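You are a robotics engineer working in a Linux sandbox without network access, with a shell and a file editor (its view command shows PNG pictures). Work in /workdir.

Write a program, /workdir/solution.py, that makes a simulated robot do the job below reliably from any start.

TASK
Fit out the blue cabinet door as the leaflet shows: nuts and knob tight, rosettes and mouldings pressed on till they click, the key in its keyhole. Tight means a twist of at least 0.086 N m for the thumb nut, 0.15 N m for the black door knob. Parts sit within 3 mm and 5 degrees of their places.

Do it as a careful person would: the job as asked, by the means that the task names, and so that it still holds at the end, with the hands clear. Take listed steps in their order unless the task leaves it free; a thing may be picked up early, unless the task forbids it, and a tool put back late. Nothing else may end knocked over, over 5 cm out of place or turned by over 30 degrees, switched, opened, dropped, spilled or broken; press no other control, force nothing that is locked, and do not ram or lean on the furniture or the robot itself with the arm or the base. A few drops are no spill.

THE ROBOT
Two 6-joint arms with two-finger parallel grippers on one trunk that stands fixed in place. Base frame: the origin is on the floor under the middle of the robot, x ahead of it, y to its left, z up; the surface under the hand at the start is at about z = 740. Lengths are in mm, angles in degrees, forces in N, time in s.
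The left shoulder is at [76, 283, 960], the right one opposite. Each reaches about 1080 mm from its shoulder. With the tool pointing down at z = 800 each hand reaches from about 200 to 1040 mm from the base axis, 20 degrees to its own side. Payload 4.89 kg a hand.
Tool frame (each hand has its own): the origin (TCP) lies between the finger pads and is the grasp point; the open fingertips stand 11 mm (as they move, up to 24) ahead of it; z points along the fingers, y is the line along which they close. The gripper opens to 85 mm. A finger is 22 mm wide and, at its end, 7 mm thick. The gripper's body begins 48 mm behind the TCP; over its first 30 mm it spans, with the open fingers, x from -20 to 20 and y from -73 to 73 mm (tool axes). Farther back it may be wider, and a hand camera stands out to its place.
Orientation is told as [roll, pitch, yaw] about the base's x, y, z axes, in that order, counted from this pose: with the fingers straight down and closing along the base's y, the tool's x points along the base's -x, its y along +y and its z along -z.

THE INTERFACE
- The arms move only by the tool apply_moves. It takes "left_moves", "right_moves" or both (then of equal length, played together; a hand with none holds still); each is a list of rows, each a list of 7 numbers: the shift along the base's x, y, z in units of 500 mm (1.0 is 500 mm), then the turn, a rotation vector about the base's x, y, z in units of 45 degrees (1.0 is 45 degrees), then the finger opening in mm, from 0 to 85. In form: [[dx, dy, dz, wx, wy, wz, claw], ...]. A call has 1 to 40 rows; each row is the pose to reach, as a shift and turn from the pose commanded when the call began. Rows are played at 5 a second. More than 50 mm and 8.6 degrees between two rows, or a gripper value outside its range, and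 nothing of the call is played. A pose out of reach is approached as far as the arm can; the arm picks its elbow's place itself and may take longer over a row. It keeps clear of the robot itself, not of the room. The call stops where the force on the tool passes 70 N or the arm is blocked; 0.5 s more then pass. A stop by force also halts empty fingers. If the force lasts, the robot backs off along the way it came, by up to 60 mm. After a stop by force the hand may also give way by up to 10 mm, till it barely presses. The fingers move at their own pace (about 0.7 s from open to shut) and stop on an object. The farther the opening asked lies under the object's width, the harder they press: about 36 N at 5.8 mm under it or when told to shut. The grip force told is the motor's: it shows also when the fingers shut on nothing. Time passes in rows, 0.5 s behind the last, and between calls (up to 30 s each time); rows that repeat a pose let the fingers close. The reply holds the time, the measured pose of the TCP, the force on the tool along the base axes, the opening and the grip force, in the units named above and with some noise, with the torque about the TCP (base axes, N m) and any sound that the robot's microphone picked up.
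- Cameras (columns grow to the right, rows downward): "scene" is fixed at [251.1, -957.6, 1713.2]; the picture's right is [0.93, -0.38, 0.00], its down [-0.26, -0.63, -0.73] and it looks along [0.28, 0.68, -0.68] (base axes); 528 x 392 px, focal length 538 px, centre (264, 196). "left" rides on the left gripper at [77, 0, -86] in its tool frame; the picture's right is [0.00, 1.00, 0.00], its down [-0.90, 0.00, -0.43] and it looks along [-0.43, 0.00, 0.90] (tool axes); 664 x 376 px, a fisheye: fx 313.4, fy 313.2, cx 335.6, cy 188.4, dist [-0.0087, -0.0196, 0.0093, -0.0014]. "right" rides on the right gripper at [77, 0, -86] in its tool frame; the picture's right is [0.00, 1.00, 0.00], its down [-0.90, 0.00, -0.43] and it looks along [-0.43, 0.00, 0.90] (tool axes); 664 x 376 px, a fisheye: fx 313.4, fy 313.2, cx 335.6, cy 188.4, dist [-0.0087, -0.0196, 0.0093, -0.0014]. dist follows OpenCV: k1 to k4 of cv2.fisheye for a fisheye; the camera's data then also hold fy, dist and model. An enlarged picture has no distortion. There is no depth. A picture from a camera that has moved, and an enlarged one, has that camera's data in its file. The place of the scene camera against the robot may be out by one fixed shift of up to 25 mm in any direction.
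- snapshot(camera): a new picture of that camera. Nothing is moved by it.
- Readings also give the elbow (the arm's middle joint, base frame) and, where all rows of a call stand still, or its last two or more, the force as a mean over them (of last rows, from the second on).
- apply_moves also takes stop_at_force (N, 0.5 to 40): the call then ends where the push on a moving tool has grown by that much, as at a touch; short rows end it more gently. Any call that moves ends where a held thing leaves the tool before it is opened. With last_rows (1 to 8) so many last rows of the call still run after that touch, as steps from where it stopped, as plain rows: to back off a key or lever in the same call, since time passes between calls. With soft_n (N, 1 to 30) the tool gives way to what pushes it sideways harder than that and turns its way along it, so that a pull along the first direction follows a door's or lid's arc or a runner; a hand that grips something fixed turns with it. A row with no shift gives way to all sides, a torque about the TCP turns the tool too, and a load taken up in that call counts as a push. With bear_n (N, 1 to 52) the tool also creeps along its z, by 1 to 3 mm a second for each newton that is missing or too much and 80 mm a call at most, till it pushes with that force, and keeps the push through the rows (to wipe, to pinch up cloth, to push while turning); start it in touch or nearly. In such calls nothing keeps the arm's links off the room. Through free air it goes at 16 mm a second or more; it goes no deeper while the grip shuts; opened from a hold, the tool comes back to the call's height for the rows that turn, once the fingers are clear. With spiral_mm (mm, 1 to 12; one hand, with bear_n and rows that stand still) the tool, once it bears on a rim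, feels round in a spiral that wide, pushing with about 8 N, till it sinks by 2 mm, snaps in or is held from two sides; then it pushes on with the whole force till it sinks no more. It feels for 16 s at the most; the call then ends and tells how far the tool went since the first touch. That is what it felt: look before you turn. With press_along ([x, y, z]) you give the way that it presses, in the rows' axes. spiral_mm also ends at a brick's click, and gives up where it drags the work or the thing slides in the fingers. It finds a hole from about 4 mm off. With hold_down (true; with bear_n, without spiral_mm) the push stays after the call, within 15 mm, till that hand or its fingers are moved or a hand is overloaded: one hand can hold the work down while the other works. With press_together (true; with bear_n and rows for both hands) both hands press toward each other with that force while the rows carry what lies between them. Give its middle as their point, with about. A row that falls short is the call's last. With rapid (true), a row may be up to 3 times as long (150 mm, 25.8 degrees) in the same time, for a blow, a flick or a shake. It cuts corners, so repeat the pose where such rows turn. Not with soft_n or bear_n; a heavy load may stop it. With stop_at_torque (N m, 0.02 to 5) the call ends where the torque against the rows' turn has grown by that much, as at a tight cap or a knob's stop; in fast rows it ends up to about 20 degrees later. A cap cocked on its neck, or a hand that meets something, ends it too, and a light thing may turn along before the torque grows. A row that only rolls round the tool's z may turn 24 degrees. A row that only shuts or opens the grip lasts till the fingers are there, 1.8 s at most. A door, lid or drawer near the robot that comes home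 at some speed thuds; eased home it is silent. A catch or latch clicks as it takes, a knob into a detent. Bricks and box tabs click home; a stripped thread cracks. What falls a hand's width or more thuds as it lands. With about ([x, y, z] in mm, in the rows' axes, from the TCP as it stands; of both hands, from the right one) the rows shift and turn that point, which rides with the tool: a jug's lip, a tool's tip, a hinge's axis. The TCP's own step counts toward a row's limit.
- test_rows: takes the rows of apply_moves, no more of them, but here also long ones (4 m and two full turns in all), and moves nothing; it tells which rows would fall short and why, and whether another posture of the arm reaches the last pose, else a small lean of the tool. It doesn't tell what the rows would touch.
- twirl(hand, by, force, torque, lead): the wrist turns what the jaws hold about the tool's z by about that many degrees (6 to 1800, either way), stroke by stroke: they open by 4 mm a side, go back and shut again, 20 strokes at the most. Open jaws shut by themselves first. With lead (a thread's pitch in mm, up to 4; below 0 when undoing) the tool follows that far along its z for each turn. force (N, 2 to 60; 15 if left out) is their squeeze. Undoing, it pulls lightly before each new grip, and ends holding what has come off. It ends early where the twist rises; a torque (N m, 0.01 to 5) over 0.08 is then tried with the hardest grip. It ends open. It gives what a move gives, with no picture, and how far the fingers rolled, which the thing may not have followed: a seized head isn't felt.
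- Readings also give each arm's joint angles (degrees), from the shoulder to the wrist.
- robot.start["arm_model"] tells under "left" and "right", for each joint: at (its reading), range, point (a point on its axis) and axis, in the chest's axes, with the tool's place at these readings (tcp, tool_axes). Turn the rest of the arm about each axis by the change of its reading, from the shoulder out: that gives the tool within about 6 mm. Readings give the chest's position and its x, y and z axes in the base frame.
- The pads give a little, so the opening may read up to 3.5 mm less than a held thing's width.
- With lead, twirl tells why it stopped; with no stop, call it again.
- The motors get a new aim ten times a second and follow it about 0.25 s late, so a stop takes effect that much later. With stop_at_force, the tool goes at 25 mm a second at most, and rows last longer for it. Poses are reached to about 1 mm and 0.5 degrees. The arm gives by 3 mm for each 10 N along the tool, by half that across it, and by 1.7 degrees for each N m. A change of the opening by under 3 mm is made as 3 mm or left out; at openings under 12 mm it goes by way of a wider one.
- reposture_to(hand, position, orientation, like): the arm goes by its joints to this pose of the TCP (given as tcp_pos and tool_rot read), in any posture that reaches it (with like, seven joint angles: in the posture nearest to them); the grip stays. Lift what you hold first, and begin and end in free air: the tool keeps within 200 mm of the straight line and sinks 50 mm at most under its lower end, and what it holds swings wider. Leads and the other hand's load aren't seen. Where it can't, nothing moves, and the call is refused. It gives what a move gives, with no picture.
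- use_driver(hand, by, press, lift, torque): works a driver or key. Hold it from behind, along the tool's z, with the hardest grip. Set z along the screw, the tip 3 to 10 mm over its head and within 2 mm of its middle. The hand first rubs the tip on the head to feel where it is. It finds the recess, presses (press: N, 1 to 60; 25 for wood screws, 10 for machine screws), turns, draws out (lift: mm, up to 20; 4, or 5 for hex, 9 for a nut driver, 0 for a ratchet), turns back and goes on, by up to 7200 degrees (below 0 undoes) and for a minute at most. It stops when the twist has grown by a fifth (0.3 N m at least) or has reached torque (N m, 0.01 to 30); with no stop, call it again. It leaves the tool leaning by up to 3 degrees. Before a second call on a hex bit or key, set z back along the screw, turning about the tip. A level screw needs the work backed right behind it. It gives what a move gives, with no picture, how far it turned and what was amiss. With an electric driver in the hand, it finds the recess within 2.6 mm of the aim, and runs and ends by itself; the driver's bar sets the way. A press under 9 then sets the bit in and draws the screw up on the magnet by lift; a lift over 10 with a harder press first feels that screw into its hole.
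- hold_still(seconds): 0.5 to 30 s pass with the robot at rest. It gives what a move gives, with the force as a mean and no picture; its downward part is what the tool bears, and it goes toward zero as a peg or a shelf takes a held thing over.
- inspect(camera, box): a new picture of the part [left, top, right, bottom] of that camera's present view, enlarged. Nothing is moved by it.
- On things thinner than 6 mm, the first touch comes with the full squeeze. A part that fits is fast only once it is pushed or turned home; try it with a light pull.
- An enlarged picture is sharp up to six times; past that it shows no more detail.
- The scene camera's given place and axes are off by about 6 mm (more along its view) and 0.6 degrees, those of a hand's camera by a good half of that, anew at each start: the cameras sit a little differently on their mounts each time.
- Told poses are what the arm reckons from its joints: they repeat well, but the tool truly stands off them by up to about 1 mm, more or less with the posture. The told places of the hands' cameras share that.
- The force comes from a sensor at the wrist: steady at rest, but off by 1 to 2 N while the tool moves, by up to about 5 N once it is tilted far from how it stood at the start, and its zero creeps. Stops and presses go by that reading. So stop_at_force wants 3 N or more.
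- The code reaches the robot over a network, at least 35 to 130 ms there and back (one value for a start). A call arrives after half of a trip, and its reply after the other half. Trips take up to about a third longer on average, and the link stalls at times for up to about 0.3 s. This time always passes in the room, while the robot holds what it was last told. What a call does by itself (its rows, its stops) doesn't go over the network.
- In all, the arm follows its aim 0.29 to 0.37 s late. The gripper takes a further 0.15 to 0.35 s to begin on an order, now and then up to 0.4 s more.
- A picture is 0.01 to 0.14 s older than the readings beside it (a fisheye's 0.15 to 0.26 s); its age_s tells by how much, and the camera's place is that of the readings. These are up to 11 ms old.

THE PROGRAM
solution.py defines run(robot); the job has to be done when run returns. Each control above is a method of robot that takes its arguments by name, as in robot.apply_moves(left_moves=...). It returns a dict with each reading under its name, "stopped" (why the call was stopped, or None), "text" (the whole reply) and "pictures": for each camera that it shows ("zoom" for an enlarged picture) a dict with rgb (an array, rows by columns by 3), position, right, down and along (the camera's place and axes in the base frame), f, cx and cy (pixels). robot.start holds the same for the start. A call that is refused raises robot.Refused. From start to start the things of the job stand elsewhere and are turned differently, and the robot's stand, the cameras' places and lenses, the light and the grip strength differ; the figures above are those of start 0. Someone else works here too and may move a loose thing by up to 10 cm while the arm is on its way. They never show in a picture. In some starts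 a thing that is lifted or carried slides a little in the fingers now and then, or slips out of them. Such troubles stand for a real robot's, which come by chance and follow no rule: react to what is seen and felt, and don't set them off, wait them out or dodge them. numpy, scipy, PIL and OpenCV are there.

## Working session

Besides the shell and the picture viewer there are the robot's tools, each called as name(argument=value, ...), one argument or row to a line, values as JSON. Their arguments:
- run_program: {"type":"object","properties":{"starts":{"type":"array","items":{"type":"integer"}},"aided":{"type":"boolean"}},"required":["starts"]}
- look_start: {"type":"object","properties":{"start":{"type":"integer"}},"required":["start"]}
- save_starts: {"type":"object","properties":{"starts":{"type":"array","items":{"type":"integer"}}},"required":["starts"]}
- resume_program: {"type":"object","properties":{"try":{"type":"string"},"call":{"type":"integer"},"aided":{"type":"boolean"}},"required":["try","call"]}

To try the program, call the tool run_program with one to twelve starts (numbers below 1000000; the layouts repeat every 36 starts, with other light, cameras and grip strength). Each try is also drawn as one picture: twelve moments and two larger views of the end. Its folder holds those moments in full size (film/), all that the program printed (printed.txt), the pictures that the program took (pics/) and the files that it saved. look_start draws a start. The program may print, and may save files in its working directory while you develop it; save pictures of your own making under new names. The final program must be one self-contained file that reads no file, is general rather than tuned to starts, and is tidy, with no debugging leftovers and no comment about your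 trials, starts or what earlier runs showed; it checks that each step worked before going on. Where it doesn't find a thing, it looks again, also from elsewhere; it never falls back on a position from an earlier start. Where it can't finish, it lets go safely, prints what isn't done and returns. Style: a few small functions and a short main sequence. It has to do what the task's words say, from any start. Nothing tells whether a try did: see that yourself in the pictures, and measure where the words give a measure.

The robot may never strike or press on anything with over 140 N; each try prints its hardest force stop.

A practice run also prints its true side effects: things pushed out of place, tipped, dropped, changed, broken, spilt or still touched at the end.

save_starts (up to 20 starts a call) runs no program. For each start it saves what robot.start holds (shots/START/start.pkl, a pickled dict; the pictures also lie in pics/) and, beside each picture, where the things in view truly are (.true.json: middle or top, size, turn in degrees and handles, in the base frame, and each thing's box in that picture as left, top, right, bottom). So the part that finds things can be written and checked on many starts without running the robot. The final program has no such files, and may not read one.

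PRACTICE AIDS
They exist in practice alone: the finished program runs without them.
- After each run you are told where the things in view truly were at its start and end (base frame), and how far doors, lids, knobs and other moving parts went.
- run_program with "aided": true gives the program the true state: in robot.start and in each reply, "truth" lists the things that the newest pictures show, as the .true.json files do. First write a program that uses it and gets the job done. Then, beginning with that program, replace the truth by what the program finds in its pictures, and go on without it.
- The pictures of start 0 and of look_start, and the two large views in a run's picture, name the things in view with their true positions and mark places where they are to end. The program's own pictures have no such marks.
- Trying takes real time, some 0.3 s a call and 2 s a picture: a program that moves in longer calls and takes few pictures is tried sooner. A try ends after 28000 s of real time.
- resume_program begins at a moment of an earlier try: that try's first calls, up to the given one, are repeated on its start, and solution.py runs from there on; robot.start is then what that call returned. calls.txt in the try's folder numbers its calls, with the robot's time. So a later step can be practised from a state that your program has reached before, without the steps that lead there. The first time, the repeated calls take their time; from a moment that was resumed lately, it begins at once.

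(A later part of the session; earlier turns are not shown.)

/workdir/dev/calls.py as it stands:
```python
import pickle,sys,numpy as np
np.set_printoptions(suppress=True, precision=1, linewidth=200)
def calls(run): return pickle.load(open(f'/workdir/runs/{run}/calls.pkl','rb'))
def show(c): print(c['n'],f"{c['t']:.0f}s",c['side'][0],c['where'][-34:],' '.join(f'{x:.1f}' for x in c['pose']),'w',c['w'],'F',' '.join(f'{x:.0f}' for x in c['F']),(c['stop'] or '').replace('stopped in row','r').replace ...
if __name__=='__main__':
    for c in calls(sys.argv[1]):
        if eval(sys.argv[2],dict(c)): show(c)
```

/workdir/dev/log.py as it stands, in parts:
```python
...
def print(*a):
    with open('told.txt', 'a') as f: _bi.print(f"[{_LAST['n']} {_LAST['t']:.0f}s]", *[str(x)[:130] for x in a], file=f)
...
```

run_program(
  starts=[37,38,39,41,42,45,47,48,50,51,54,55],
  aided=true,
)

```text
start 37: the program ran to its end; ended at 2044 s after 698 calls; force stops 0; side effects: none; picture: runs/027_start37/film.png
truly, at the start (base frame, mm): brass hinge middle [951.0, 257.0, 746.0], turned 61.0 degrees; brass hinge middle [567.0, 311.0, 746.0], turned 21.0 degrees; knob backplate middle [875.0, 108.0, 744.0], turned 86.0 degrees; stencilled panel middle [587.0, -307.0, 749.0], turned -94.0 degrees; cabinet key middle [826.0, 308.0, 777.0], turned -64.0 degrees; thumb nut middle [689.0, 261.0, 750.0], turned -34.0 degrees; thumb nut middle [796.0, 219.0, 750.0], turned -23.0 degrees; thumb nut middle [736.0, 413.0, 750.0], turned 124.0 degrees; thumb nut middle [777.0, 119.0, 750.0], turned -3.0 degrees; black door knob middle [514.0, -10.0, 756.0], turned -81.0 degrees; carved rosette middle [658.0, 412.0, 748.0], turned -113.0 degrees; carved rosette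 middle [655.0, 180.0, 748.0], turned 22.0 degrees; carved rosette middle [923.0, 412.0, 748.0], turned -101.0 degrees; carved rosette middle [671.0, 332.0, 748.0], turned 66.0 degrees; long moulding middle [736.0, -317.0, 746.0], turned -77.0 degrees; long moulding middle [819.0, -372.0, 746.0], turned -95.0 degrees
truly, at the end (base frame, mm): brass hinge middle [824.0, -125.0, 778.0], turned -90.0 degrees; brass hinge middle [823.0, 45.0, 778.0], turned -90.0 degrees; knob backplate middle [624.0, -40.0, 776.0], turned 85.0 degrees; stencilled panel middle [720.0, -40.0, 776.0], turned -90.0 degrees; cabinet key middle [624.0, -99.0, 785.0], turned -90.0 degrees; thumb nut middle [817.0, 23.0, 785.0], turned -49.0 degrees; thumb nut middle [817.0, 67.0, 785.0], turned -31.0 degrees; thumb nut middle [817.0, -147.0, 785.0], turned 132.0 degrees; thumb nut middle [817.0, -103.0, 785.0], turned 64.0 degrees; black door knob middle [624.0, -40.0, 797.0], turned -99.0 degrees; carved rosette middle [784.0, -142.0, 780.0], turned -121.0 degrees; carved rosette middle [784.0, 62.0, 780.0], turned 22.0 degrees; carved rosette middle [656.0, -142.0, 780.0], turned -79.0 degrees; carved rosette middle [656.0, 62.0, 780.0], turned 21.0 degrees; long moulding middle [784.0, -40.0, 779.0], turned -90.0 degrees; long moulding middle [656.0, -40.0, 779.0], turned 90.0 degrees
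fitted 18 MB 548 cpu 139

start 38: the program ran to its end; ended at 2112 s after 753 calls; force stops 0; side effects: none; picture: runs/027_start38/film.png
truly, at the start (base frame, mm): brass hinge middle [495.0, 49.0, 746.0], turned -28.0 degrees; brass hinge middle [658.0, 447.0, 746.0], turned -154.0 degrees; knob backplate middle [624.0, 227.0, 744.0], turned 178.0 degrees; stencilled panel middle [497.0, -241.0, 749.0], turned 107.0 degrees; cabinet key middle [817.0, 327.0, 777.0], turned -66.0 degrees; thumb nut middle [434.0, 305.0, 750.0], turned 83.0 degrees; thumb nut middle [479.0, 124.0, 750.0], turned 42.0 degrees; thumb nut middle [565.0, 217.0, 750.0], turned -74.0 degrees; thumb nut middle [793.0, 183.0, 750.0], turned -55.0 degrees; black door knob middle [512.0, 281.0, 756.0], turned -25.0 degrees; carved rosette middle [708.0, 185.0, 748.0], turned 115.0 degrees; carved rosette middle [660.0, 362.0, 748.0], turned 19.0 degrees; carved rosette middle [800.0, 35.0, 748.0], turned -121.0 degrees; carved rosette middle [747.0, 334.0, 748.0], turned 139.0 degrees; long moulding middle [713.0, -395.0, 746.0], turned -92.0 degrees; long moulding middle [761.0, -339.0, 746.0], turned -98.0 degrees
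truly, at the end (base frame, mm): brass hinge middle [774.0, 45.0, 778.0], turned -91.0 degrees; brass hinge middle [774.0, -126.0, 778.0], turned -90.0 degrees; knob backplate middle [574.0, -40.0, 776.0], turned 178.0 degrees; stencilled panel middle [670.0, -40.0, 776.0], turned 90.0 degrees; cabinet key middle [574.0, -99.0, 785.0], turned -90.0 degrees; thumb nut middle [767.0, -103.0, 785.0], turned 70.0 degrees; thumb nut middle [767.0, 23.0, 785.0], turned 18.0 degrees; thumb nut middle [767.0, 67.0, 785.0], turned -86.0 degrees; thumb nut middle [767.0, -147.0, 785.0], turned -106.0 degrees; black door knob middle [574.0, -40.0, 797.0], turned -46.0 degrees; carved rosette middle [734.0, -142.0, 780.0], turned 115.0 degrees; carved rosette middle [606.0, 62.0, 780.0], turned -26.0 degrees; carved rosette middle [734.0, 62.0, 780.0], turned -110.0 degrees; carved rosette middle [606.0, -142.0, 780.0], turned -168.0 degrees; long moulding middle [606.0, -40.0, 779.0], turned 90.0 degrees; long moulding middle [734.0, -40.0, 779.0], turned 90.0 degrees
fitted 18 MB 551 cpu 186

start 39: the program ran to its end; ended at 2755 s after 1051 calls; force stops 0; side effects: none; picture: runs/027_start39/film.png
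truly, at the start (base frame, mm): brass hinge middle [686.0, 268.0, 746.0], turned 163.0 degrees; brass hinge middle [503.0, 337.0, 746.0], turned 141.0 degrees; knob backplate middle [948.0, 319.0, 744.0], turned -111.0 degrees; stencilled panel middle [562.0, -307.0, 749.0], turned 74.0 degrees; cabinet key middle [876.0, 323.0, 777.0], turned -106.0 degrees; thumb nut middle [783.0, 171.0, 750.0], turned 169.0 degrees; thumb nut middle [910.0, 2.0, 750.0], turned 77.0 degrees; thumb nut middle [627.0, 424.0, 750.0], turned 81.0 degrees; thumb nut middle [757.0, 276.0, 750.0], turned -168.0 degrees; black door knob middle [880.0, 207.0, 756.0], turned 135.0 degrees; carved rosette middle [757.0, 13.0, 748.0], turned 111.0 degrees; carved rosette middle [778.0, -51.0, 748.0], turned -136.0 degrees; carved rosette middle [801.0, 368.0, 748.0], turned 175.0 degrees; carved rosette middle [843.0, 467.0, 748.0], turned -15.0 degrees; long moulding middle [797.0, -334.0, 746.0], turned -103.0 degrees; long moulding middle [918.0, -443.0, 746.0], turned 98.0 degrees
truly, at the end (base frame, mm): brass hinge middle [874.0, 45.0, 778.0], turned -90.0 degrees; brass hinge middle [874.0, -126.0, 778.0], turned -90.0 degrees; knob backplate middle [674.0, -40.0, 776.0], turned -109.0 degrees; stencilled panel middle [770.0, -40.0, 776.0], turned 90.0 degrees; cabinet key middle [674.0, -99.0, 785.0], turned -90.0 degrees; thumb nut middle [867.0, 23.0, 785.0], turned 98.0 degrees; thumb nut middle [867.0, -147.0, 785.0], turned -10.0 degrees; thumb nut middle [867.0, -103.0, 785.0], turned 43.0 degrees; thumb nut middle [867.0, 67.0, 785.0], turned 177.0 degrees; black door knob middle [674.0, -40.0, 797.0], turned 115.0 degrees; carved rosette middle [834.0, -142.0, 780.0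], turned 111.0 degrees; carved rosette middle [706.0, 62.0, 780.0], turned -169.0 degrees; carved rosette middle [834.0, 62.0, 780.0], turned 167.0 degrees; carved rosette middle [706.0, -142.0, 780.0], turned -15.0 degrees; long moulding middle [834.0, -40.0, 779.0], turned 90.0 degrees; long moulding middle [706.0, -40.0, 779.0], turned 90.0 degrees
fitted 18 MB 552 cpu 364

start 41: the program ran to its end; ended at 2060 s after 719 calls; force stops 0; side effects: none; picture: runs/027_start41/film.png
truly, at the start (base frame, mm): brass hinge middle [557.0, 9.0, 746.0], turned -172.0 degrees; brass hinge middle [764.0, 464.0, 746.0], turned -106.0 degrees; knob backplate middle [577.0, 116.0, 744.0], turned 151.0 degrees; stencilled panel middle [466.0, -220.0, 749.0], turned -153.0 degrees; cabinet key middle [844.0, 280.0, 777.0], turned -65.0 degrees; thumb nut middle [454.0, 335.0, 750.0], turned -162.0 degrees; thumb nut middle [685.0, 212.0, 750.0], turned -53.0 degrees; thumb nut middle [717.0, 34.0, 750.0], turned 28.0 degrees; thumb nut middle [493.0, 178.0, 750.0], turned -113.0 degrees; black door knob middle [717.0, -77.0, 756.0], turned -168.0 degrees; carved rosette middle [979.0, 356.0, 748.0], turned 63.0 degrees; carved rosette middle [803.0, 134.0, 748.0], turned -95.0 degrees; carved rosette middle [895.0, 383.0, 748.0], turned 99.0 degrees; carved rosette middle [740.0, 346.0, 748.0], turned -59.0 degrees; long moulding middle [700.0, -351.0, 746.0], turned -80.0 degrees; long moulding middle [1033.0, -366.0, 746.0], turned -110.0 degrees
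truly, at the end (base frame, mm): brass hinge middle [824.0, 45.0, 778.0], turned -90.0 degrees; brass hinge middle [824.0, -125.0, 778.0], turned -90.0 degrees; knob backplate middle [624.0, -40.0, 776.0], turned 151.0 degrees; stencilled panel middle [720.0, -40.0, 776.0], turned -90.0 degrees; cabinet key middle [624.0, -99.0, 785.0], turned -90.0 degrees; thumb nut middle [817.0, 67.0, 785.0], turned -166.0 degrees; thumb nut middle [817.0, -103.0, 785.0], turned -70.0 degrees; thumb nut middle [817.0, -147.0, 785.0], turned 99.0 degrees; thumb nut middle [817.0, 23.0, 785.0], turned -123.0 degrees; black door knob middle [624.0, -40.0, 797.0], turned 169.0 degrees; carved rosette middle [656.0, -142.0, 780.0], turned 107.0 degrees; carved rosette middle [784.0, -142.0, 780.0], turned 30.0 degrees; carved rosette middle [784.0, 62.0, 780.0], turned 102.0 degrees; carved rosette middle [656.0, 62.0, 780.0], turned -106.0 degrees; long moulding middle [784.0, -40.0, 779.0], turned 90.0 degrees; long moulding middle [656.0, -40.0, 779.0], turned -90.0 degrees
fitted 18 MB 502 cpu 142

start 42: the program ran to its end; ended at 2032 s after 674 calls; force stops 0; side effects: none; picture: runs/027_start42/film.png
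truly, at the start (base frame, mm): brass hinge middle [467.0, 374.0, 746.0], turned -167.0 degrees; brass hinge middle [835.0, 456.0, 746.0], turned -52.0 degrees; knob backplate middle [570.0, 291.0, 744.0], turned -105.0 degrees; stencilled panel middle [380.0, -119.0, 749.0], turned 51.0 degrees; cabinet key middle [650.0, 430.0, 777.0], turned -109.0 degrees; thumb nut middle [411.0, 97.0, 750.0], turned 128.0 degrees; thumb nut middle [594.0, 533.0, 750.0], turned -54.0 degrees; thumb nut middle [378.0, 225.0, 750.0], turned -171.0 degrees; thumb nut middle [370.0, 139.0, 750.0], turned -18.0 degrees; black door knob middle [743.0, 333.0, 756.0], turned 165.0 degrees; carved rosette middle [755.0, -29.0, 748.0], turned 116.0 degrees; carved rosette middle [398.0, 489.0, 748.0], turned -170.0 degrees; carved rosette middle [760.0, 399.0, 748.0], turned 19.0 degrees; carved rosette middle [669.0, 280.0, 748.0], turned -36.0 degrees; long moulding middle [625.0, -211.0, 746.0], turned -65.0 degrees; long moulding middle [887.0, -308.0, 746.0], turned 64.0 degrees
truly, at the end (base frame, mm): brass hinge middle [724.0, 144.0, 778.0], turned -90.0 degrees; brass hinge middle [724.0, -25.0, 778.0], turned -91.0 degrees; knob backplate middle [524.0, 60.0, 776.0], turned -105.0 degrees; stencilled panel middle [620.0, 60.0, 776.0], turned 90.0 degrees; cabinet key middle [524.0, 0.0, 785.0], turned -90.0 degrees; thumb nut middle [717.0, 123.0, 785.0], turned 110.0 degrees; thumb nut middle [717.0, -47.0, 785.0], turned -71.0 degrees; thumb nut middle [717.0, -3.0, 785.0], turned -31.0 degrees; thumb nut middle [717.0, 167.0, 785.0], turned -28.0 degrees; black door knob middle [524.0, 60.0, 797.0], turned 148.0 degrees; carved rosette middle [684.0, 162.0, 780.0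], turned 114.0 degrees; carved rosette middle [556.0, -42.0, 780.0], turned -121.0 degrees; carved rosette middle [556.0, 162.0, 780.0], turned -26.0 degrees; carved rosette middle [684.0, -42.0, 780.0], turned -32.0 degrees; long moulding middle [684.0, 60.0, 779.0], turned 90.0 degrees; long moulding middle [556.0, 60.0, 779.0], turned 90.0 degrees
fitted 18 MB 531 cpu 131

start 45: the program ran to its end; ended at 1940 s after 643 calls; force stops 0; side effects: none; picture: runs/027_start45/film.png
truly, at the start (base frame, mm): brass hinge middle [704.0, 245.0, 746.0], turned 2.0 degrees; brass hinge middle [785.0, 173.0, 746.0], turned -12.0 degrees; knob backplate middle [408.0, 289.0, 744.0], turned -28.0 degrees; stencilled panel middle [648.0, -335.0, 749.0], turned -97.0 degrees; cabinet key middle [831.0, 286.0, 777.0], turned -79.0 degrees; thumb nut middle [906.0, 347.0, 750.0], turned 5.0 degrees; thumb nut middle [394.0, 102.0, 750.0], turned -43.0 degrees; thumb nut middle [616.0, 220.0, 750.0], turned -169.0 degrees; thumb nut middle [678.0, 435.0, 750.0], turned 83.0 degrees; black door knob middle [857.0, 456.0, 756.0], turned 125.0 degrees; carved rosette middle [505.0, 65.0, 748.0], turned -61.0 degrees; carved rosette middle [814.0, 34.0, 748.0], turned 83.0 degrees; carved rosette middle [524.0, 300.0, 748.0], turned -101.0 degrees; carved rosette middle [649.0, 175.0, 748.0], turned -165.0 degrees; long moulding middle [835.0, -317.0, 746.0], turned 178.0 degrees; long moulding middle [454.0, -351.0, 746.0], turned 111.0 degrees
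truly, at the end (base frame, mm): brass hinge middle [774.0, 45.0, 778.0], turned -90.0 degrees; brass hinge middle [774.0, -124.0, 778.0], turned -90.0 degrees; knob backplate middle [573.0, -40.0, 776.0], turned -27.0 degrees; stencilled panel middle [670.0, -40.0, 776.0], turned -90.0 degrees; cabinet key middle [574.0, -99.0, 785.0], turned -90.0 degrees; thumb nut middle [767.0, -103.0, 785.0], turned -9.0 degrees; thumb nut middle [767.0, 67.0, 785.0], turned -54.0 degrees; thumb nut middle [767.0, 23.0, 785.0], turned 175.0 degrees; thumb nut middle [767.0, -147.0, 785.0], turned 23.0 degrees; black door knob middle [574.0, -40.0, 797.0], turned 14.0 degrees; carved rosette middle [734.0, 62.0, 780.0], turned -62.0 degrees; carved rosette middle [606.0, 62.0, 780.0], turned 31.0 degrees; carved rosette middle [734.0, -142.0, 780.0], turned -106.0 degrees; carved rosette middle [606.0, -142.0, 780.0], turned -73.0 degrees; long moulding middle [734.0, -40.0, 779.0], turned 90.0 degrees; long moulding middle [606.0, -40.0, 779.0], turned 90.0 degrees
fitted 18 MB 543 cpu 105

start 47: the program ran to its end; ended at 1888 s after 649 calls; force stops 0; side effects: none; picture: runs/027_start47/film.png
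truly, at the start (base frame, mm): brass hinge middle [922.0, 310.0, 746.0], turned 24.0 degrees; brass hinge middle [653.0, 337.0, 746.0], turned 100.0 degrees; knob backplate middle [682.0, -89.0, 744.0], turned -84.0 degrees; stencilled panel middle [546.0, -335.0, 749.0], turned 126.0 degrees; cabinet key middle [697.0, 224.0, 777.0], turned -68.0 degrees; thumb nut middle [667.0, -4.0, 750.0], turned -134.0 degrees; thumb nut middle [504.0, -69.0, 750.0], turned 151.0 degrees; thumb nut middle [765.0, 177.0, 750.0], turned 178.0 degrees; thumb nut middle [805.0, 225.0, 750.0], turned -89.0 degrees; black door knob middle [443.0, 75.0, 756.0], turned 46.0 degrees; carved rosette middle [626.0, 190.0, 748.0], turned -146.0 degrees; carved rosette middle [481.0, 166.0, 748.0], turned -36.0 degrees; carved rosette middle [818.0, 72.0, 748.0], turned 162.0 degrees; carved rosette middle [764.0, 450.0, 748.0], turned -64.0 degrees; long moulding middle [694.0, -373.0, 746.0], turned -99.0 degrees; long moulding middle [768.0, -323.0, 746.0], turned -104.0 degrees
truly, at the end (base frame, mm): brass hinge middle [774.0, 45.0, 778.0], turned -90.0 degrees; brass hinge middle [773.0, -124.0, 778.0], turned -90.0 degrees; knob backplate middle [574.0, -40.0, 776.0], turned -40.0 degrees; stencilled panel middle [670.0, -40.0, 776.0], turned 90.0 degrees; cabinet key middle [573.0, -99.0, 785.0], turned -89.0 degrees; thumb nut middle [767.0, -103.0, 785.0], turned -144.0 degrees; thumb nut middle [767.0, -147.0, 785.0], turned 128.0 degrees; thumb nut middle [767.0, 23.0, 785.0], turned 170.0 degrees; thumb nut middle [767.0, 67.0, 785.0], turned -98.0 degrees; black door knob middle [574.0, -40.0, 797.0], turned 32.0 degrees; carved rosette middle [734.0, 62.0, 780.0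], turned -148.0 degrees; carved rosette middle [734.0, -142.0, 780.0], turned -32.0 degrees; carved rosette middle [606.0, 62.0, 780.0], turned 105.0 degrees; carved rosette middle [606.0, -142.0, 780.0], turned 60.0 degrees; long moulding middle [606.0, -40.0, 779.0], turned 90.0 degrees; long moulding middle [734.0, -40.0, 779.0], turned 90.0 degrees
fitted 18 MB 416 cpu 119

start 48: the program ran to its end; ended at 1680 s after 537 calls; force stops 0; side effects: none; picture: runs/027_start48/film.png
truly, at the start (base frame, mm): brass hinge middle [453.0, 293.0, 746.0], turned 6.0 degrees; brass hinge middle [884.0, 379.0, 746.0], turned -79.0 degrees; knob backplate middle [480.0, 446.0, 744.0], turned 137.0 degrees; stencilled panel middle [512.0, -307.0, 749.0], turned 91.0 degrees; cabinet key middle [667.0, 416.0, 777.0], turned -74.0 degrees; thumb nut middle [405.0, 98.0, 750.0], turned 34.0 degrees; thumb nut middle [643.0, -15.0, 750.0], turned -69.0 degrees; thumb nut middle [594.0, 275.0, 750.0], turned -56.0 degrees; thumb nut middle [433.0, 229.0, 750.0], turned -104.0 degrees; black door knob middle [705.0, 213.0, 756.0], turned 68.0 degrees; carved rosette middle [697.0, 308.0, 748.0], turned -110.0 degrees; carved rosette middle [582.0, 323.0, 748.0], turned 122.0 degrees; carved rosette middle [645.0, 525.0, 748.0], turned -4.0 degrees; carved rosette middle [463.0, 104.0, 748.0], turned 170.0 degrees; long moulding middle [436.0, -66.0, 746.0], turned -83.0 degrees; long moulding middle [923.0, -260.0, 746.0], turned 101.0 degrees
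truly, at the end (base frame, mm): brass hinge middle [724.0, 95.0, 778.0], turned -90.0 degrees; brass hinge middle [724.0, -75.0, 778.0], turned -90.0 degrees; knob backplate middle [523.0, 10.0, 776.0], turned 137.0 degrees; stencilled panel middle [620.0, 10.0, 776.0], turned 90.0 degrees; cabinet key middle [524.0, -49.0, 785.0], turned -90.0 degrees; thumb nut middle [717.0, 117.0, 785.0], turned 23.0 degrees; thumb nut middle [717.0, 73.0, 785.0], turned -86.0 degrees; thumb nut middle [717.0, -53.0, 785.0], turned -71.0 degrees; thumb nut middle [717.0, -97.0, 785.0], turned -116.0 degrees; black door knob middle [524.0, 10.0, 797.0], turned 50.0 degrees; carved rosette middle [684.0, -92.0, 780.0], turned -110.0 degrees; carved rosette middle [556.0, 112.0, 780.0], turned 75.0 degrees; carved rosette middle [556.0, -92.0, 780.0], turned 129.0 degrees; carved rosette middle [684.0, 112.0, 780.0], turned 168.0 degrees; long moulding middle [684.0, 10.0, 779.0], turned 90.0 degrees; long moulding middle [556.0, 10.0, 779.0], turned -90.0 degrees
fitted 18 MB 414 cpu 58

start 50: the program ran to its end; ended at 2117 s after 714 calls; force stops 0; side effects: none; picture: runs/027_start50/film.png
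truly, at the start (base frame, mm): brass hinge middle [602.0, -8.0, 746.0], turned 1.0 degrees; brass hinge middle [940.0, 353.0, 746.0], turned 12.0 degrees; knob backplate middle [541.0, 224.0, 744.0], turned 23.0 degrees; stencilled panel middle [392.0, -83.0, 749.0], turned -71.0 degrees; cabinet key middle [718.0, 400.0, 777.0], turned -99.0 degrees; thumb nut middle [704.0, 304.0, 750.0], turned 130.0 degrees; thumb nut middle [800.0, 412.0, 750.0], turned 172.0 degrees; thumb nut middle [676.0, 458.0, 750.0], turned -160.0 degrees; thumb nut middle [439.0, 380.0, 750.0], turned 22.0 degrees; black door knob middle [785.0, 227.0, 756.0], turned -3.0 degrees; carved rosette middle [675.0, 220.0, 748.0], turned 94.0 degrees; carved rosette middle [774.0, 61.0, 748.0], turned -135.0 degrees; carved rosette middle [538.0, 282.0, 748.0], turned 108.0 degrees; carved rosette middle [748.0, 174.0, 748.0], turned -129.0 degrees; long moulding middle [755.0, -250.0, 746.0], turned -89.0 degrees; long moulding middle [696.0, -331.0, 746.0], turned -90.0 degrees
truly, at the end (base frame, mm): brass hinge middle [723.0, 94.0, 778.0], turned -90.0 degrees; brass hinge middle [724.0, -75.0, 778.0], turned -89.0 degrees; knob backplate middle [523.0, 10.0, 776.0], turned 24.0 degrees; stencilled panel middle [620.0, 10.0, 776.0], turned -90.0 degrees; cabinet key middle [524.0, -49.0, 785.0], turned -90.0 degrees; thumb nut middle [717.0, 73.0, 785.0], turned 103.0 degrees; thumb nut middle [717.0, -53.0, 785.0], turned 111.0 degrees; thumb nut middle [717.0, -97.0, 785.0], turned -171.0 degrees; thumb nut middle [717.0, 117.0, 785.0], turned 12.0 degrees; black door knob middle [524.0, 10.0, 797.0], turned -20.0 degrees; carved rosette middle [684.0, -92.0, 780.0], turned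 95.0 degrees; carved rosette middle [684.0, 112.0, 780.0], turned -135.0 degrees; carved rosette middle [556.0, 112.0, 780.0], turned 63.0 degrees; carved rosette middle [556.0, -92.0, 780.0], turned -114.0 degrees; long moulding middle [684.0, 10.0, 779.0], turned 90.0 degrees; long moulding middle [556.0, 10.0, 779.0], turned 90.0 degrees
fitted 18 MB 512 cpu 158

start 51: the program ran to its end; ended at 2073 s after 688 calls; force stops 0; side effects: none; picture: runs/027_start51/film.png
truly, at the start (base frame, mm): brass hinge middle [753.0, 201.0, 746.0], turned -54.0 degrees; brass hinge middle [641.0, 154.0, 746.0], turned 90.0 degrees; knob backplate middle [655.0, 250.0, 744.0], turned 84.0 degrees; stencilled panel middle [485.0, -291.0, 749.0], turned 143.0 degrees; cabinet key middle [907.0, 328.0, 777.0], turned -114.0 degrees; thumb nut middle [488.0, 313.0, 750.0], turned 28.0 degrees; thumb nut middle [733.0, -26.0, 750.0], turned -114.0 degrees; thumb nut middle [999.0, 409.0, 750.0], turned -125.0 degrees; thumb nut middle [583.0, 348.0, 750.0], turned -167.0 degrees; black door knob middle [512.0, 108.0, 756.0], turned 147.0 degrees; carved rosette middle [965.0, 140.0, 748.0], turned -100.0 degrees; carved rosette middle [977.0, 238.0, 748.0], turned 48.0 degrees; carved rosette middle [676.0, 340.0, 748.0], turned 98.0 degrees; carved rosette middle [840.0, 435.0, 748.0], turned -86.0 degrees; long moulding middle [771.0, -352.0, 746.0], turned -84.0 degrees; long moulding middle [835.0, -338.0, 746.0], turned -96.0 degrees
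truly, at the end (base frame, mm): brass hinge middle [823.0, -125.0, 778.0], turned -91.0 degrees; brass hinge middle [823.0, 45.0, 778.0], turned -90.0 degrees; knob backplate middle [623.0, -39.0, 776.0], turned 83.0 degrees; stencilled panel middle [720.0, -40.0, 776.0], turned 90.0 degrees; cabinet key middle [624.0, -99.0, 785.0], turned -90.0 degrees; thumb nut middle [817.0, 23.0, 785.0], turned 16.0 degrees; thumb nut middle [817.0, 67.0, 785.0], turned -123.0 degrees; thumb nut middle [817.0, -147.0, 785.0], turned -166.0 degrees; thumb nut middle [817.0, -103.0, 785.0], turned 172.0 degrees; black door knob middle [624.0, -40.0, 797.0], turned 130.0 degrees; carved rosette middle [656.0, -142.0, 780.0], turned -30.0 degrees; carved rosette middle [656.0, 62.0, 780.0], turned 0.0 degrees; carved rosette middle [784.0, 62.0, 780.0], turned 104.0 degrees; carved rosette middle [784.0, -142.0, 780.0], turned -146.0 degrees; long moulding middle [656.0, -40.0, 779.0], turned 90.0 degrees; long moulding middle [784.0, -40.0, 779.0], turned -90.0 degrees
fitted 18 MB 497 cpu 127

start 54: the program ran to its end; ended at 1825 s after 594 calls; force stops 0; side effects: none; picture: runs/027_start54/film.png
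truly, at the start (base frame, mm): brass hinge middle [889.0, 231.0, 746.0], turned -101.0 degrees; brass hinge middle [803.0, 474.0, 746.0], turned -155.0 degrees; knob backplate middle [606.0, 296.0, 744.0], turned 12.0 degrees; stencilled panel middle [446.0, -317.0, 749.0], turned -126.0 degrees; cabinet key middle [641.0, 232.0, 777.0], turned -85.0 degrees; thumb nut middle [603.0, 463.0, 750.0], turned -123.0 degrees; thumb nut middle [530.0, 360.0, 750.0], turned 115.0 degrees; thumb nut middle [540.0, 289.0, 750.0], turned -16.0 degrees; thumb nut middle [846.0, 371.0, 750.0], turned -114.0 degrees; black door knob middle [743.0, 390.0, 756.0], turned 178.0 degrees; carved rosette middle [529.0, 138.0, 748.0], turned -47.0 degrees; carved rosette middle [780.0, 165.0, 748.0], turned -2.0 degrees; carved rosette middle [809.0, 283.0, 748.0], turned -127.0 degrees; carved rosette middle [957.0, 241.0, 748.0], turned -91.0 degrees; long moulding middle [665.0, -375.0, 746.0], turned -66.0 degrees; long moulding middle [755.0, -388.0, 746.0], turned -104.0 degrees
truly, at the end (base frame, mm): brass hinge middle [774.0, 46.0, 778.0], turned -90.0 degrees; brass hinge middle [774.0, -125.0, 778.0], turned -89.0 degrees; knob backplate middle [574.0, -39.0, 776.0], turned 27.0 degrees; stencilled panel middle [669.0, -40.0, 776.0], turned -90.0 degrees; cabinet key middle [574.0, -99.0, 785.0], turned -90.0 degrees; thumb nut middle [767.0, -147.0, 785.0], turned -50.0 degrees; thumb nut middle [767.0, 23.0, 785.0], turned 102.0 degrees; thumb nut middle [767.0, -103.0, 785.0], turned -38.0 degrees; thumb nut middle [767.0, 67.0, 785.0], turned -137.0 degrees; black door knob middle [574.0, -40.0, 797.0], turned 161.0 degrees; carved rosette middle [606.0, 62.0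, 780.0], turned -92.0 degrees; carved rosette middle [734.0, 62.0, 780.0], turned -2.0 degrees; carved rosette middle [734.0, -142.0, 780.0], turned -122.0 degrees; carved rosette middle [606.0, -142.0, 780.0], turned -13.0 degrees; long moulding middle [734.0, -40.0, 779.0], turned 90.0 degrees; long moulding middle [606.0, -40.0, 779.0], turned -90.0 degrees
fitted 18 MB 518 cpu 82

start 55: the program ran to its end; ended at 2096 s after 701 calls; force stops 0; side effects: none; picture: runs/027_start55/film.png
truly, at the start (base frame, mm): brass hinge middle [536.0, -14.0, 746.0], turned -125.0 degrees; brass hinge middle [523.0, 169.0, 746.0], turned -162.0 degrees; knob backplate middle [852.0, -86.0, 744.0], turned 66.0 degrees; stencilled panel middle [630.0, -385.0, 749.0], turned -76.0 degrees; cabinet key middle [816.0, 276.0, 777.0], turned -123.0 degrees; thumb nut middle [612.0, 148.0, 750.0], turned -45.0 degrees; thumb nut middle [673.0, 283.0, 750.0], turned -144.0 degrees; thumb nut middle [896.0, 307.0, 750.0], turned -175.0 degrees; thumb nut middle [618.0, 474.0, 750.0], turned 150.0 degrees; black door knob middle [496.0, 354.0, 756.0], turned 102.0 degrees; carved rosette middle [700.0, 190.0, 748.0], turned 172.0 degrees; carved rosette middle [833.0, 190.0, 748.0], turned -43.0 degrees; carved rosette middle [562.0, 273.0, 748.0], turned 88.0 degrees; carved rosette middle [859.0, 68.0, 748.0], turned -22.0 degrees; long moulding middle [771.0, -318.0, 746.0], turned -90.0 degrees; long moulding middle [811.0, -331.0, 746.0], turned -93.0 degrees
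truly, at the end (base frame, mm): brass hinge middle [824.0, -125.0, 778.0], turned -90.0 degrees; brass hinge middle [824.0, 45.0, 778.0], turned -90.0 degrees; knob backplate middle [624.0, -40.0, 776.0], turned 71.0 degrees; stencilled panel middle [719.0, -40.0, 776.0], turned -90.0 degrees; cabinet key middle [624.0, -99.0, 785.0], turned -90.0 degrees; thumb nut middle [817.0, -103.0, 785.0], turned -54.0 degrees; thumb nut middle [817.0, 23.0, 785.0], turned -158.0 degrees; thumb nut middle [817.0, 67.0, 785.0], turned 172.0 degrees; thumb nut middle [817.0, -147.0, 785.0], turned 173.0 degrees; black door knob middle [624.0, -40.0, 797.0], turned 85.0 degrees; carved rosette middle [656.0, -142.0, 780.0], turned -146.0 degrees; carved rosette middle [656.0, 62.0, 780.0], turned -88.0 degrees; carved rosette middle [784.0, 62.0, 780.0], turned 87.0 degrees; carved rosette middle [784.0, -142.0, 780.0], turned -19.0 degrees; long moulding middle [784.0, -40.0, 779.0], turned -90.0 degrees; long moulding middle [656.0, -40.0, 779.0], turned -90.0 degrees
fitted 18 MB 551 cpu 134
```

```bash
cd /workdir; for s in 37 38 39 41 42 45 47 48 50 51 54 55; do echo "== $s"; grep -v "survey" runs/027_start$s/told.txt | grep -v "examine [^k].*array" | cut -c1-150; done
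```

```text
== 37
[94 167s] put_down thumb nut
[124 231s] put_down short moulding
[171 319s] the hinge is not in the fingers as it should be
[174 323s] search hinge
[304 1016s] put_down thumb nut
[444 1570s] put_down rosette
[515 1701s] put_down rosette
[662 1969s] examine key [827. 307. 779.] (array([826.1, 307.7, 780.2]), 'tilt 6 q 0.42')
[662 1969s]   truth [([826.0, 308.0, 777.0], 5, -64.0)]
[695 2032s] examine key [624. -99. 787.] (array([624.2, -99.9, 788.1]), 'tilt 1 q 0.54')
[695 2032s]   truth [([624.0, -99.0, 785.0], 0, -90.0)]
== 38
[94 158s] put_down rosette
[95 160s] the left arm was stopped in row 6 (left hand): the held thing left the tool; the commanded pose is now the measured one
[95 160s] search rosette
[132 253s] put_down rosette
[180 338s] put_down hinge
[305 1002s] put_down thumb nut
[306 1005s] the left arm was stopped in row 10 (left hand): the held thing left the tool; the commanded pose is now the measured one
[306 1005s] search thumb nut
[359 1123s] put_down thumb nut
[388 1174s] put_down thumb nut
[682 1961s] examine key [818. 325. 779.] (array([817.3, 326.5, 779.9]), 'tilt 5 q 0.50')
[682 1961s]   truth [([817.0, 327.0, 777.0], 5, -66.0)]
[692 1986s] the left arm was stopped in row 4 (left hand): the held thing left the tool; the commanded pose is now the measured one
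[692 1986s] search key
[717 2041s] examine key [818. 326. 779.] (array([818.4, 326. , 780. ]), 'tilt 7 q 0.52')
[717 2041s]   truth [([817.0, 327.0, 777.0], 7, -66.0)]
[750 2101s] examine key [575. -99. 787.] (array([574.6, -99.7, 787.8]), 'tilt 1 q 0.49')
[750 2101s]   truth [([574.0, -99.0, 785.0], 0, -90.0)]
== 39
[94 167s] put_down thumb nut
[125 231s] put_down rosette
[154 290s] put_down rosette
[202 381s] put_down hinge
[276 663s] the left arm was stopped in row 7 (left hand): the held thing left the tool; the commanded pose is now the measured one
[276 663s] search thumb nut
[341 821s] examine thumb nut [946. 310. 752.] False
[415 1132s] put_down thumb nut
[471 1379s] put_down thumb nut
[526 1622s] the left arm was stopped in row 4 (left hand): the held thing left the tool; the commanded pose is now the measured one
[526 1622s] search backplate
[697 2084s] put_down rosette
[765 2219s] drag short moulding
[774 2238s] search short moulding
[801 2287s] drag short moulding
[810 2305s] search short moulding
[837 2355s] drag short moulding
[846 2373s] search short moulding
[873 2425s] drag short moulding
[882 2442s] search short moulding
[917 2511s] put_down short moulding
[1016 2690s] examine key [876. 321. 779.] (array([876.2, 322.1, 780.2]), 'tilt 5 q 0.56')
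[1016 2690s]   truth [([876.0, 323.0, 777.0], 5, -106.0)]
[1049 2746s] examine key [674. -99. 787.] (array([674.1, -99.6, 788. ]), 'tilt 1 q 0.49')
[1049 2746s]   truth [([674.0, -99.0, 785.0], 0, -90.0)]
== 41
[112 185s] put_down hinge
[267 1058s] examine knob [717. -63. 755.] (array([716.8, -77.5, 755.5]), 'tilt 0 q 0.64')
[357 1373s] put_down rosette
[386 1428s] the rosette is not in the fingers as it should be
[388 1431s] search rosette
[464 1578s] put_down rosette
[577 1790s] drag long moulding
[586 1806s] search long moulding
[619 1869s] put_down long moulding
[683 1984s] examine key [844. 278. 779.] (array([843.6, 278.5, 780. ]), 'tilt 5 q 0.42')
[683 1984s]   truth [([844.0, 280.0, 777.0], 5, -65.0)]
[716 2048s] examine key [ 624. -100.  787.] (array([624. , -99.7, 788.1]), 'tilt 1 q 0.48')
[716 2048s]   truth [([624.0, -99.0, 785.0], 0, -90.0)]
== 42
[93 152s] put_down rosette
[142 241s] the left arm was stopped in row 8 (left hand): the held thing left the tool; the commanded pose is now the measured one
[142 241s] search hinge
[177 324s] put_down hinge
[229 420s] the left arm was stopped in row 4 (left hand): the held thing left the tool; the commanded pose is now the measured one
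[229 420s] search thumb nut
[264 504s] put_down thumb nut
[639 1957s] examine key [650. 427. 779.] (array([649.5, 428.5, 779.7]), 'tilt 4 q 0.55')
[639 1957s]   truth [([650.0, 430.0, 777.0], 5, -109.0)]
[671 2019s] examine key [524.   0. 787.] (array([ 5.234e+02, -3.000e-01,  7.881e+02]), 'tilt 3 q 0.55')
[671 2019s]   truth [([524.0, 0.0, 785.0], 3, -90.0)]
== 45
[94 164s] put_down rosette
[150 264s] the hinge does not go on
[151 265s] put_down hinge
[276 948s] put_down thumb nut
[351 1239s] put_down knob
[372 1276s] examine knob [495. -90. 755.] (array([495.6, -89.1, 755.5]), 'tilt 0 q 0.57')
[607 1863s] examine key [831. 284. 779.] (array([830.6, 285.6, 780.1]), 'tilt 5 q 0.48')
[607 1863s]   truth [([831.0, 286.0, 777.0], 5, -79.0)]
[640 1927s] examine key [574. -99. 787.] (array([574.6, -98.9, 788.1]), 'tilt 0 q 0.51')
[640 1927s]   truth [([574.0, -99.0, 785.0], 0, -90.0)]
== 47
[87 139s] drag short moulding
[96 155s] search short moulding
[148 261s] the hinge is not in the fingers as it should be
[151 265s] search hinge
[428 1489s] put_down rosette
[508 1626s] put_down short moulding
[611 1807s] examine key [698. 223. 779.] (array([697.5, 223.7, 780. ]), 'tilt 7 q 0.37')
[611 1807s]   truth [([697.0, 224.0, 777.0], 5, -68.0)]
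[646 1876s] examine key [574. -99. 787.] (array([573.8, -99.9, 788.2]), 'tilt 2 q 0.44')
[646 1876s]   truth [([573.0, -99.0, 785.0], 2, -89.0)]
== 48
[357 1336s] put_down rosette
[499 1589s] examine key [669. 414. 779.] (array([668. , 414.9, 779.9]), 'tilt 5 q 0.49')
[499 1589s]   truth [([667.0, 416.0, 777.0], 5, -74.0)]
[534 1669s] examine key [525. -50. 787.] (array([523.8, -49.6, 788.1]), 'tilt 3 q 0.45')
[534 1669s]   truth [([524.0, -49.0, 785.0], 2, -90.0)]
== 50
[98 163s] the hinge has moved in the fingers
[99 164s] put_down hinge
[128 225s] the left arm was stopped in row 4 (left hand): the held thing left the tool; the commanded pose is now the measured one
[128 225s] search hinge
[163 302s] the right arm was stopped in row 4 (right hand): the held thing left the tool; the commanded pose is now the measured one
[163 302s] search hinge
[290 851s] the left arm was stopped in row 4 (left hand): the held thing left the tool; the commanded pose is now the measured one
[290 851s] search thumb nut
[325 938s] put_down thumb nut
[357 1005s] put_down thumb nut
[678 2044s] examine key [716. 398. 779.] (array([716.5, 398.5, 780.3]), 'tilt 6 q 0.53')
[678 2044s]   truth [([716.0, 399.0, 777.0], 7, -98.0)]
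[711 2105s] examine key [524. -49. 787.] (array([524.6, -49.7, 788.2]), 'tilt 0 q 0.50')
[711 2105s]   truth [([524.0, -49.0, 785.0], 0, -90.0)]
== 51
[93 153s] the hinge is not in the fingers as it should be
[95 157s] search hinge
[217 704s] put_down thumb nut
[273 973s] put_down thumb nut
[410 1539s] put_down rosette
[462 1642s] put_down rosette
[513 1737s] put_down rosette
[653 1999s] examine key [906. 327. 779.] (array([906.2, 327.4, 779.8]), 'tilt 5 q 0.48')
[653 1999s]   truth [([907.0, 328.0, 777.0], 5, -114.0)]
[685 2060s] examine key [623. -99. 787.] (array([624.6, -98.9, 787.9]), 'tilt 1 q 0.47')
[685 2060s]   truth [([624.0, -99.0, 785.0], 0, -90.0)]
== 54
[112 184s] put_down hinge
[237 866s] put_down thumb nut
[417 1509s] put_down rosette
[558 1753s] examine key [641. 231. 779.] (array([641.1, 231.4, 779.8]), 'tilt 5 q 0.51')
[558 1753s]   truth [([641.0, 232.0, 777.0], 5, -85.0)]
[591 1813s] examine key [573. -99. 787.] (array([574.4, -98.9, 787.9]), 'tilt 1 q 0.42')
[591 1813s]   truth [([574.0, -99.0, 785.0], 0, -90.0)]
== 55
[93 165s] put_down backplate
[123 229s] put_down rosette
[152 292s] put_down short moulding
[200 380s] the hinge is not in the fingers as it should be
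[202 383s] search hinge
[335 1106s] put_down thumb nut
[444 1630s] the panel does not go on
[445 1631s] put_down panel
[666 2024s] examine key [815. 274. 779.] (array([815.2, 274.8, 779.7]), 'tilt 5 q 0.51')
[666 2024s]   truth [([816.0, 276.0, 777.0], 5, -123.0)]
[698 2084s] examine key [ 624. -100.  787.] (array([624.2, -99.8, 788.1]), 'tilt 0 q 0.43')
[698 2084s]   truth [([624.0, -99.0, 785.0], 0, -90.0)]
```

```bash
cd /workdir/dev; for x in "37 171" "47 148" "51 93" "55 200"; do set -- $x; echo == $1; python calls.py 027_start$1 "$2-4<n<$2+2" | cut -c1-150; grep -A1 "search hinge" ../runs/027_start$1/told.txt | tail -1; done; echo; python calls.py 027_start45 "140<n<152" | cut -c1-150;  python calls.py 027_start55 "436<n<446" | cut -c1-190
```

```text
== 37
168 313s l expr>/advance/install/take/descend 933.4 261.4 820.1 0.1 -28.0 60.9 w 18.2 F 0 -2 1  
169 315s l expr>/advance/install/take/descend 933.6 261.6 786.8 0.0 -28.1 61.0 w 18.2 F 0 -2 1  
170 317s l expr>/advance/install/take/descend 933.7 260.6 770.8 0.0 -28.0 61.0 w 18.2 F 0 -2 2  
171 319s l genexpr>/advance/install/take/stay 933.8 260.6 770.8 0.0 -28.0 61.5 w 0.0 F -0 -2 1  
172 321s l fit/recover/let_go/stay 933.8 260.6 770.8 0.0 -28.0 61.5 w 6.1 F -0 -2 2  
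[199 374s] examine hinge [878. 225. 744.] (array([877.6, 225.1, 743.2]), 'tilt 0 q 0.62')
== 47
145 255s l expr>/advance/install/take/descend 636.0 335.4 820.5 -0.1 15.3 -79.5 w 18.5 F 1 0 1  
146 257s l expr>/advance/install/take/descend 635.3 335.9 785.2 0.2 15.1 -79.4 w 18.5 F 1 0 1  
147 259s l expr>/advance/install/take/descend 635.4 335.6 770.7 0.3 15.1 -79.4 w 18.5 F 1 0 0  
148 261s l genexpr>/advance/install/take/stay 635.4 335.6 770.6 0.3 15.1 -79.4 w 0.0 F 1 0 1  
149 263s l fit/recover/let_go/stay 635.4 335.6 770.6 0.3 15.1 -79.4 w 5.9 F 1 0 1  
[176 314s] examine hinge [725. 354. 744.] (array([724.4, 354.4, 743.2]), 'tilt 0 q 0.59')
== 51
90 147s l expr>/advance/install/take/descend 766.6 212.5 817.9 0.1 -0.1 -53.7 w 18.0 F -0 0 -0  
91 150s l expr>/advance/install/take/descend 766.9 212.1 784.4 0.1 -0.1 -53.7 w 18.0 F -0 -0 0  
92 152s l expr>/advance/install/take/descend 765.9 211.8 767.8 0.1 -0.1 -53.7 w 18.0 F -0 0 0  
93 153s l genexpr>/advance/install/take/stay 765.9 211.8 767.7 0.1 -0.1 -53.7 w 0.0 F 0 0 0  
94 155s l fit/recover/let_go/stay 765.9 211.8 767.7 0.1 -0.1 -53.7 w 6.0 F 0 0 -0  
[120 213s] examine hinge [842. 222. 744.] (array([841.7, 221.8, 743.2]), 'tilt 0 q 0.59')
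== 55
197 374s r expr>/advance/install/take/descend 551.1 -24.3 818.3 0.2 0.1 55.2 w 17.9 F 0 0 1  
198 376s r expr>/advance/install/take/descend 551.4 -24.3 784.3 -0.2 -0.2 55.2 w 17.9 F 0 0 1  
199 378s r expr>/advance/install/take/descend 551.3 -23.1 768.3 -0.2 -0.2 55.3 w 17.9 F -0 -0 1  
200 380s r genexpr>/advance/install/take/stay 551.5 -23.8 768.3 0.0 0.0 55.2 w 0.0 F 0 -0 0  
201 382s r fit/recover/let_go/stay 551.6 -23.8 768.3 0.0 0.0 55.2 w 6.0 F 0 0 0  
[229 445s] examine hinge [489.  27. 743.] (array([489.3,  27.2, 743.2]), 'tilt 0 q 0.45')

141 251s l expr>/advance/install/take/descend 790.2 190.2 770.1 0.1 -15.0 -12.3 w 17.7 F -1 0 0  
142 253s l genexpr>/advance/install/take/stay 790.2 190.2 770.1 0.2 -15.0 -12.3 w 11.9 F -1 0 0  
143 254s l fit/<genexpr>/advance/install/take 790.0 190.6 857.7 0.1 -15.0 -12.3 w 11.9 F -1 0 -1  
144 257s l <genexpr>/advance/install/carry/go 790.4 -126.8 857.8 0.0 -15.1 -90.4 w 11.9 F -1 -0 -0  
145 258s l it/<genexpr>/advance/install/carry 790.7 -127.2 835.4 0.1 -15.1 -90.3 w 11.9 F -1 -0 0  
146 259s l vance/install/line_up/picture/stay 790.7 -127.1 834.9 0.0 -15.1 -90.3 w 11.9 F -1 0 0  
148 260s l expr>/advance/install/set_on/lower 792.3 -124.4 827.0 -0.4 -14.8 -89.7 w 11.9 F -1 0 0  
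149 262s l expr>/advance/install/set_on/lower 793.1 -124.8 818.5 0.1 -15.1 -89.8 w 11.9 F -1 -0 -0  
150 264s l expr>/advance/install/set_on/lower 792.8 -125.0 812.7 0.0 -15.1 -89.8 w 11.9 F -1 -0 -0 r 7 (left hand): TOUCH 
151 265s l fit/recover/lift 792.9 -124.8 858.3 0.0 -15.1 -89.8 w 11.9 F -1 -0 -1  
437 1605s r <genexpr>/advance/install/carry/go 719.5 -39.7 856.7 0.2 0.2 0.0 w 30.8 F 1 -0 -0  
438 1606s r it/<genexpr>/advance/install/carry 719.7 -40.3 829.8 0.2 0.1 0.0 w 30.8 F 1 0 -1  
439 1607s r vance/install/line_up/picture/stay 719.5 -40.3 829.7 0.2 0.1 0.0 w 30.8 F 1 0 -1  
441 1608s r expr>/advance/install/set_on/lower 719.5 -40.4 821.0 -0.3 0.1 0.0 w 30.8 F 1 0 -0  
442 1609s r expr>/advance/install/set_on/lower 719.3 -40.2 812.5 -0.3 0.1 0.0 w 30.8 F 1 0 -0  
443 1612s r expr>/advance/install/set_on/lower 719.5 -39.8 802.9 0.0 0.1 0.1 w 30.8 F 1 0 0 r 11 (right hand): TOUCH 
444 1630s r nexpr>/advance/install/set_on/stay 719.8 -39.9 802.0 1.6 -1.1 6.5 w 30.4 F -2 -7 8  ['the right tool went since the first touch: [0.3, 0.0, -0.7]']
445 1631s r fit/recover/lift 719.6 -37.7 854.7 1.8 -1.1 6.4 w 30.4 F 1 0 -1  
```

```bash
cd /workdir; ls runs/027_start37/film; python - <<'E'
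from PIL import Image
import glob
for f in sorted(glob.glob('runs/027_start37/film/*.png')): print(f, Image.open(f).size)
print(Image.open('runs/027_start37/film.png').size)
E
```

```text
00_0s.png
01_37s.png
02_73s.png
03_127s.png
04_191s.png
05_289s.png
06_568s.png
07_950s.png
08_1276s.png
09_1562s.png
10_1826s.png
11_2044s.png
runs/027_start37/film/00_0s.png (640, 400)
runs/027_start37/film/01_37s.png (640, 400)
runs/027_start37/film/02_73s.png (640, 400)
runs/027_start37/film/03_127s.png (640, 400)
runs/027_start37/film/04_191s.png (640, 400)
runs/027_start37/film/05_289s.png (640, 400)
runs/027_start37/film/06_568s.png (640, 400)
runs/027_start37/film/07_950s.png (640, 400)
runs/027_start37/film/08_1276s.png (640, 400)
runs/027_start37/film/09_1562s.png (640, 400)
runs/027_start37/film/10_1826s.png (640, 400)
runs/027_start37/film/11_2044s.png (640, 400)
(1280, 1000)
```

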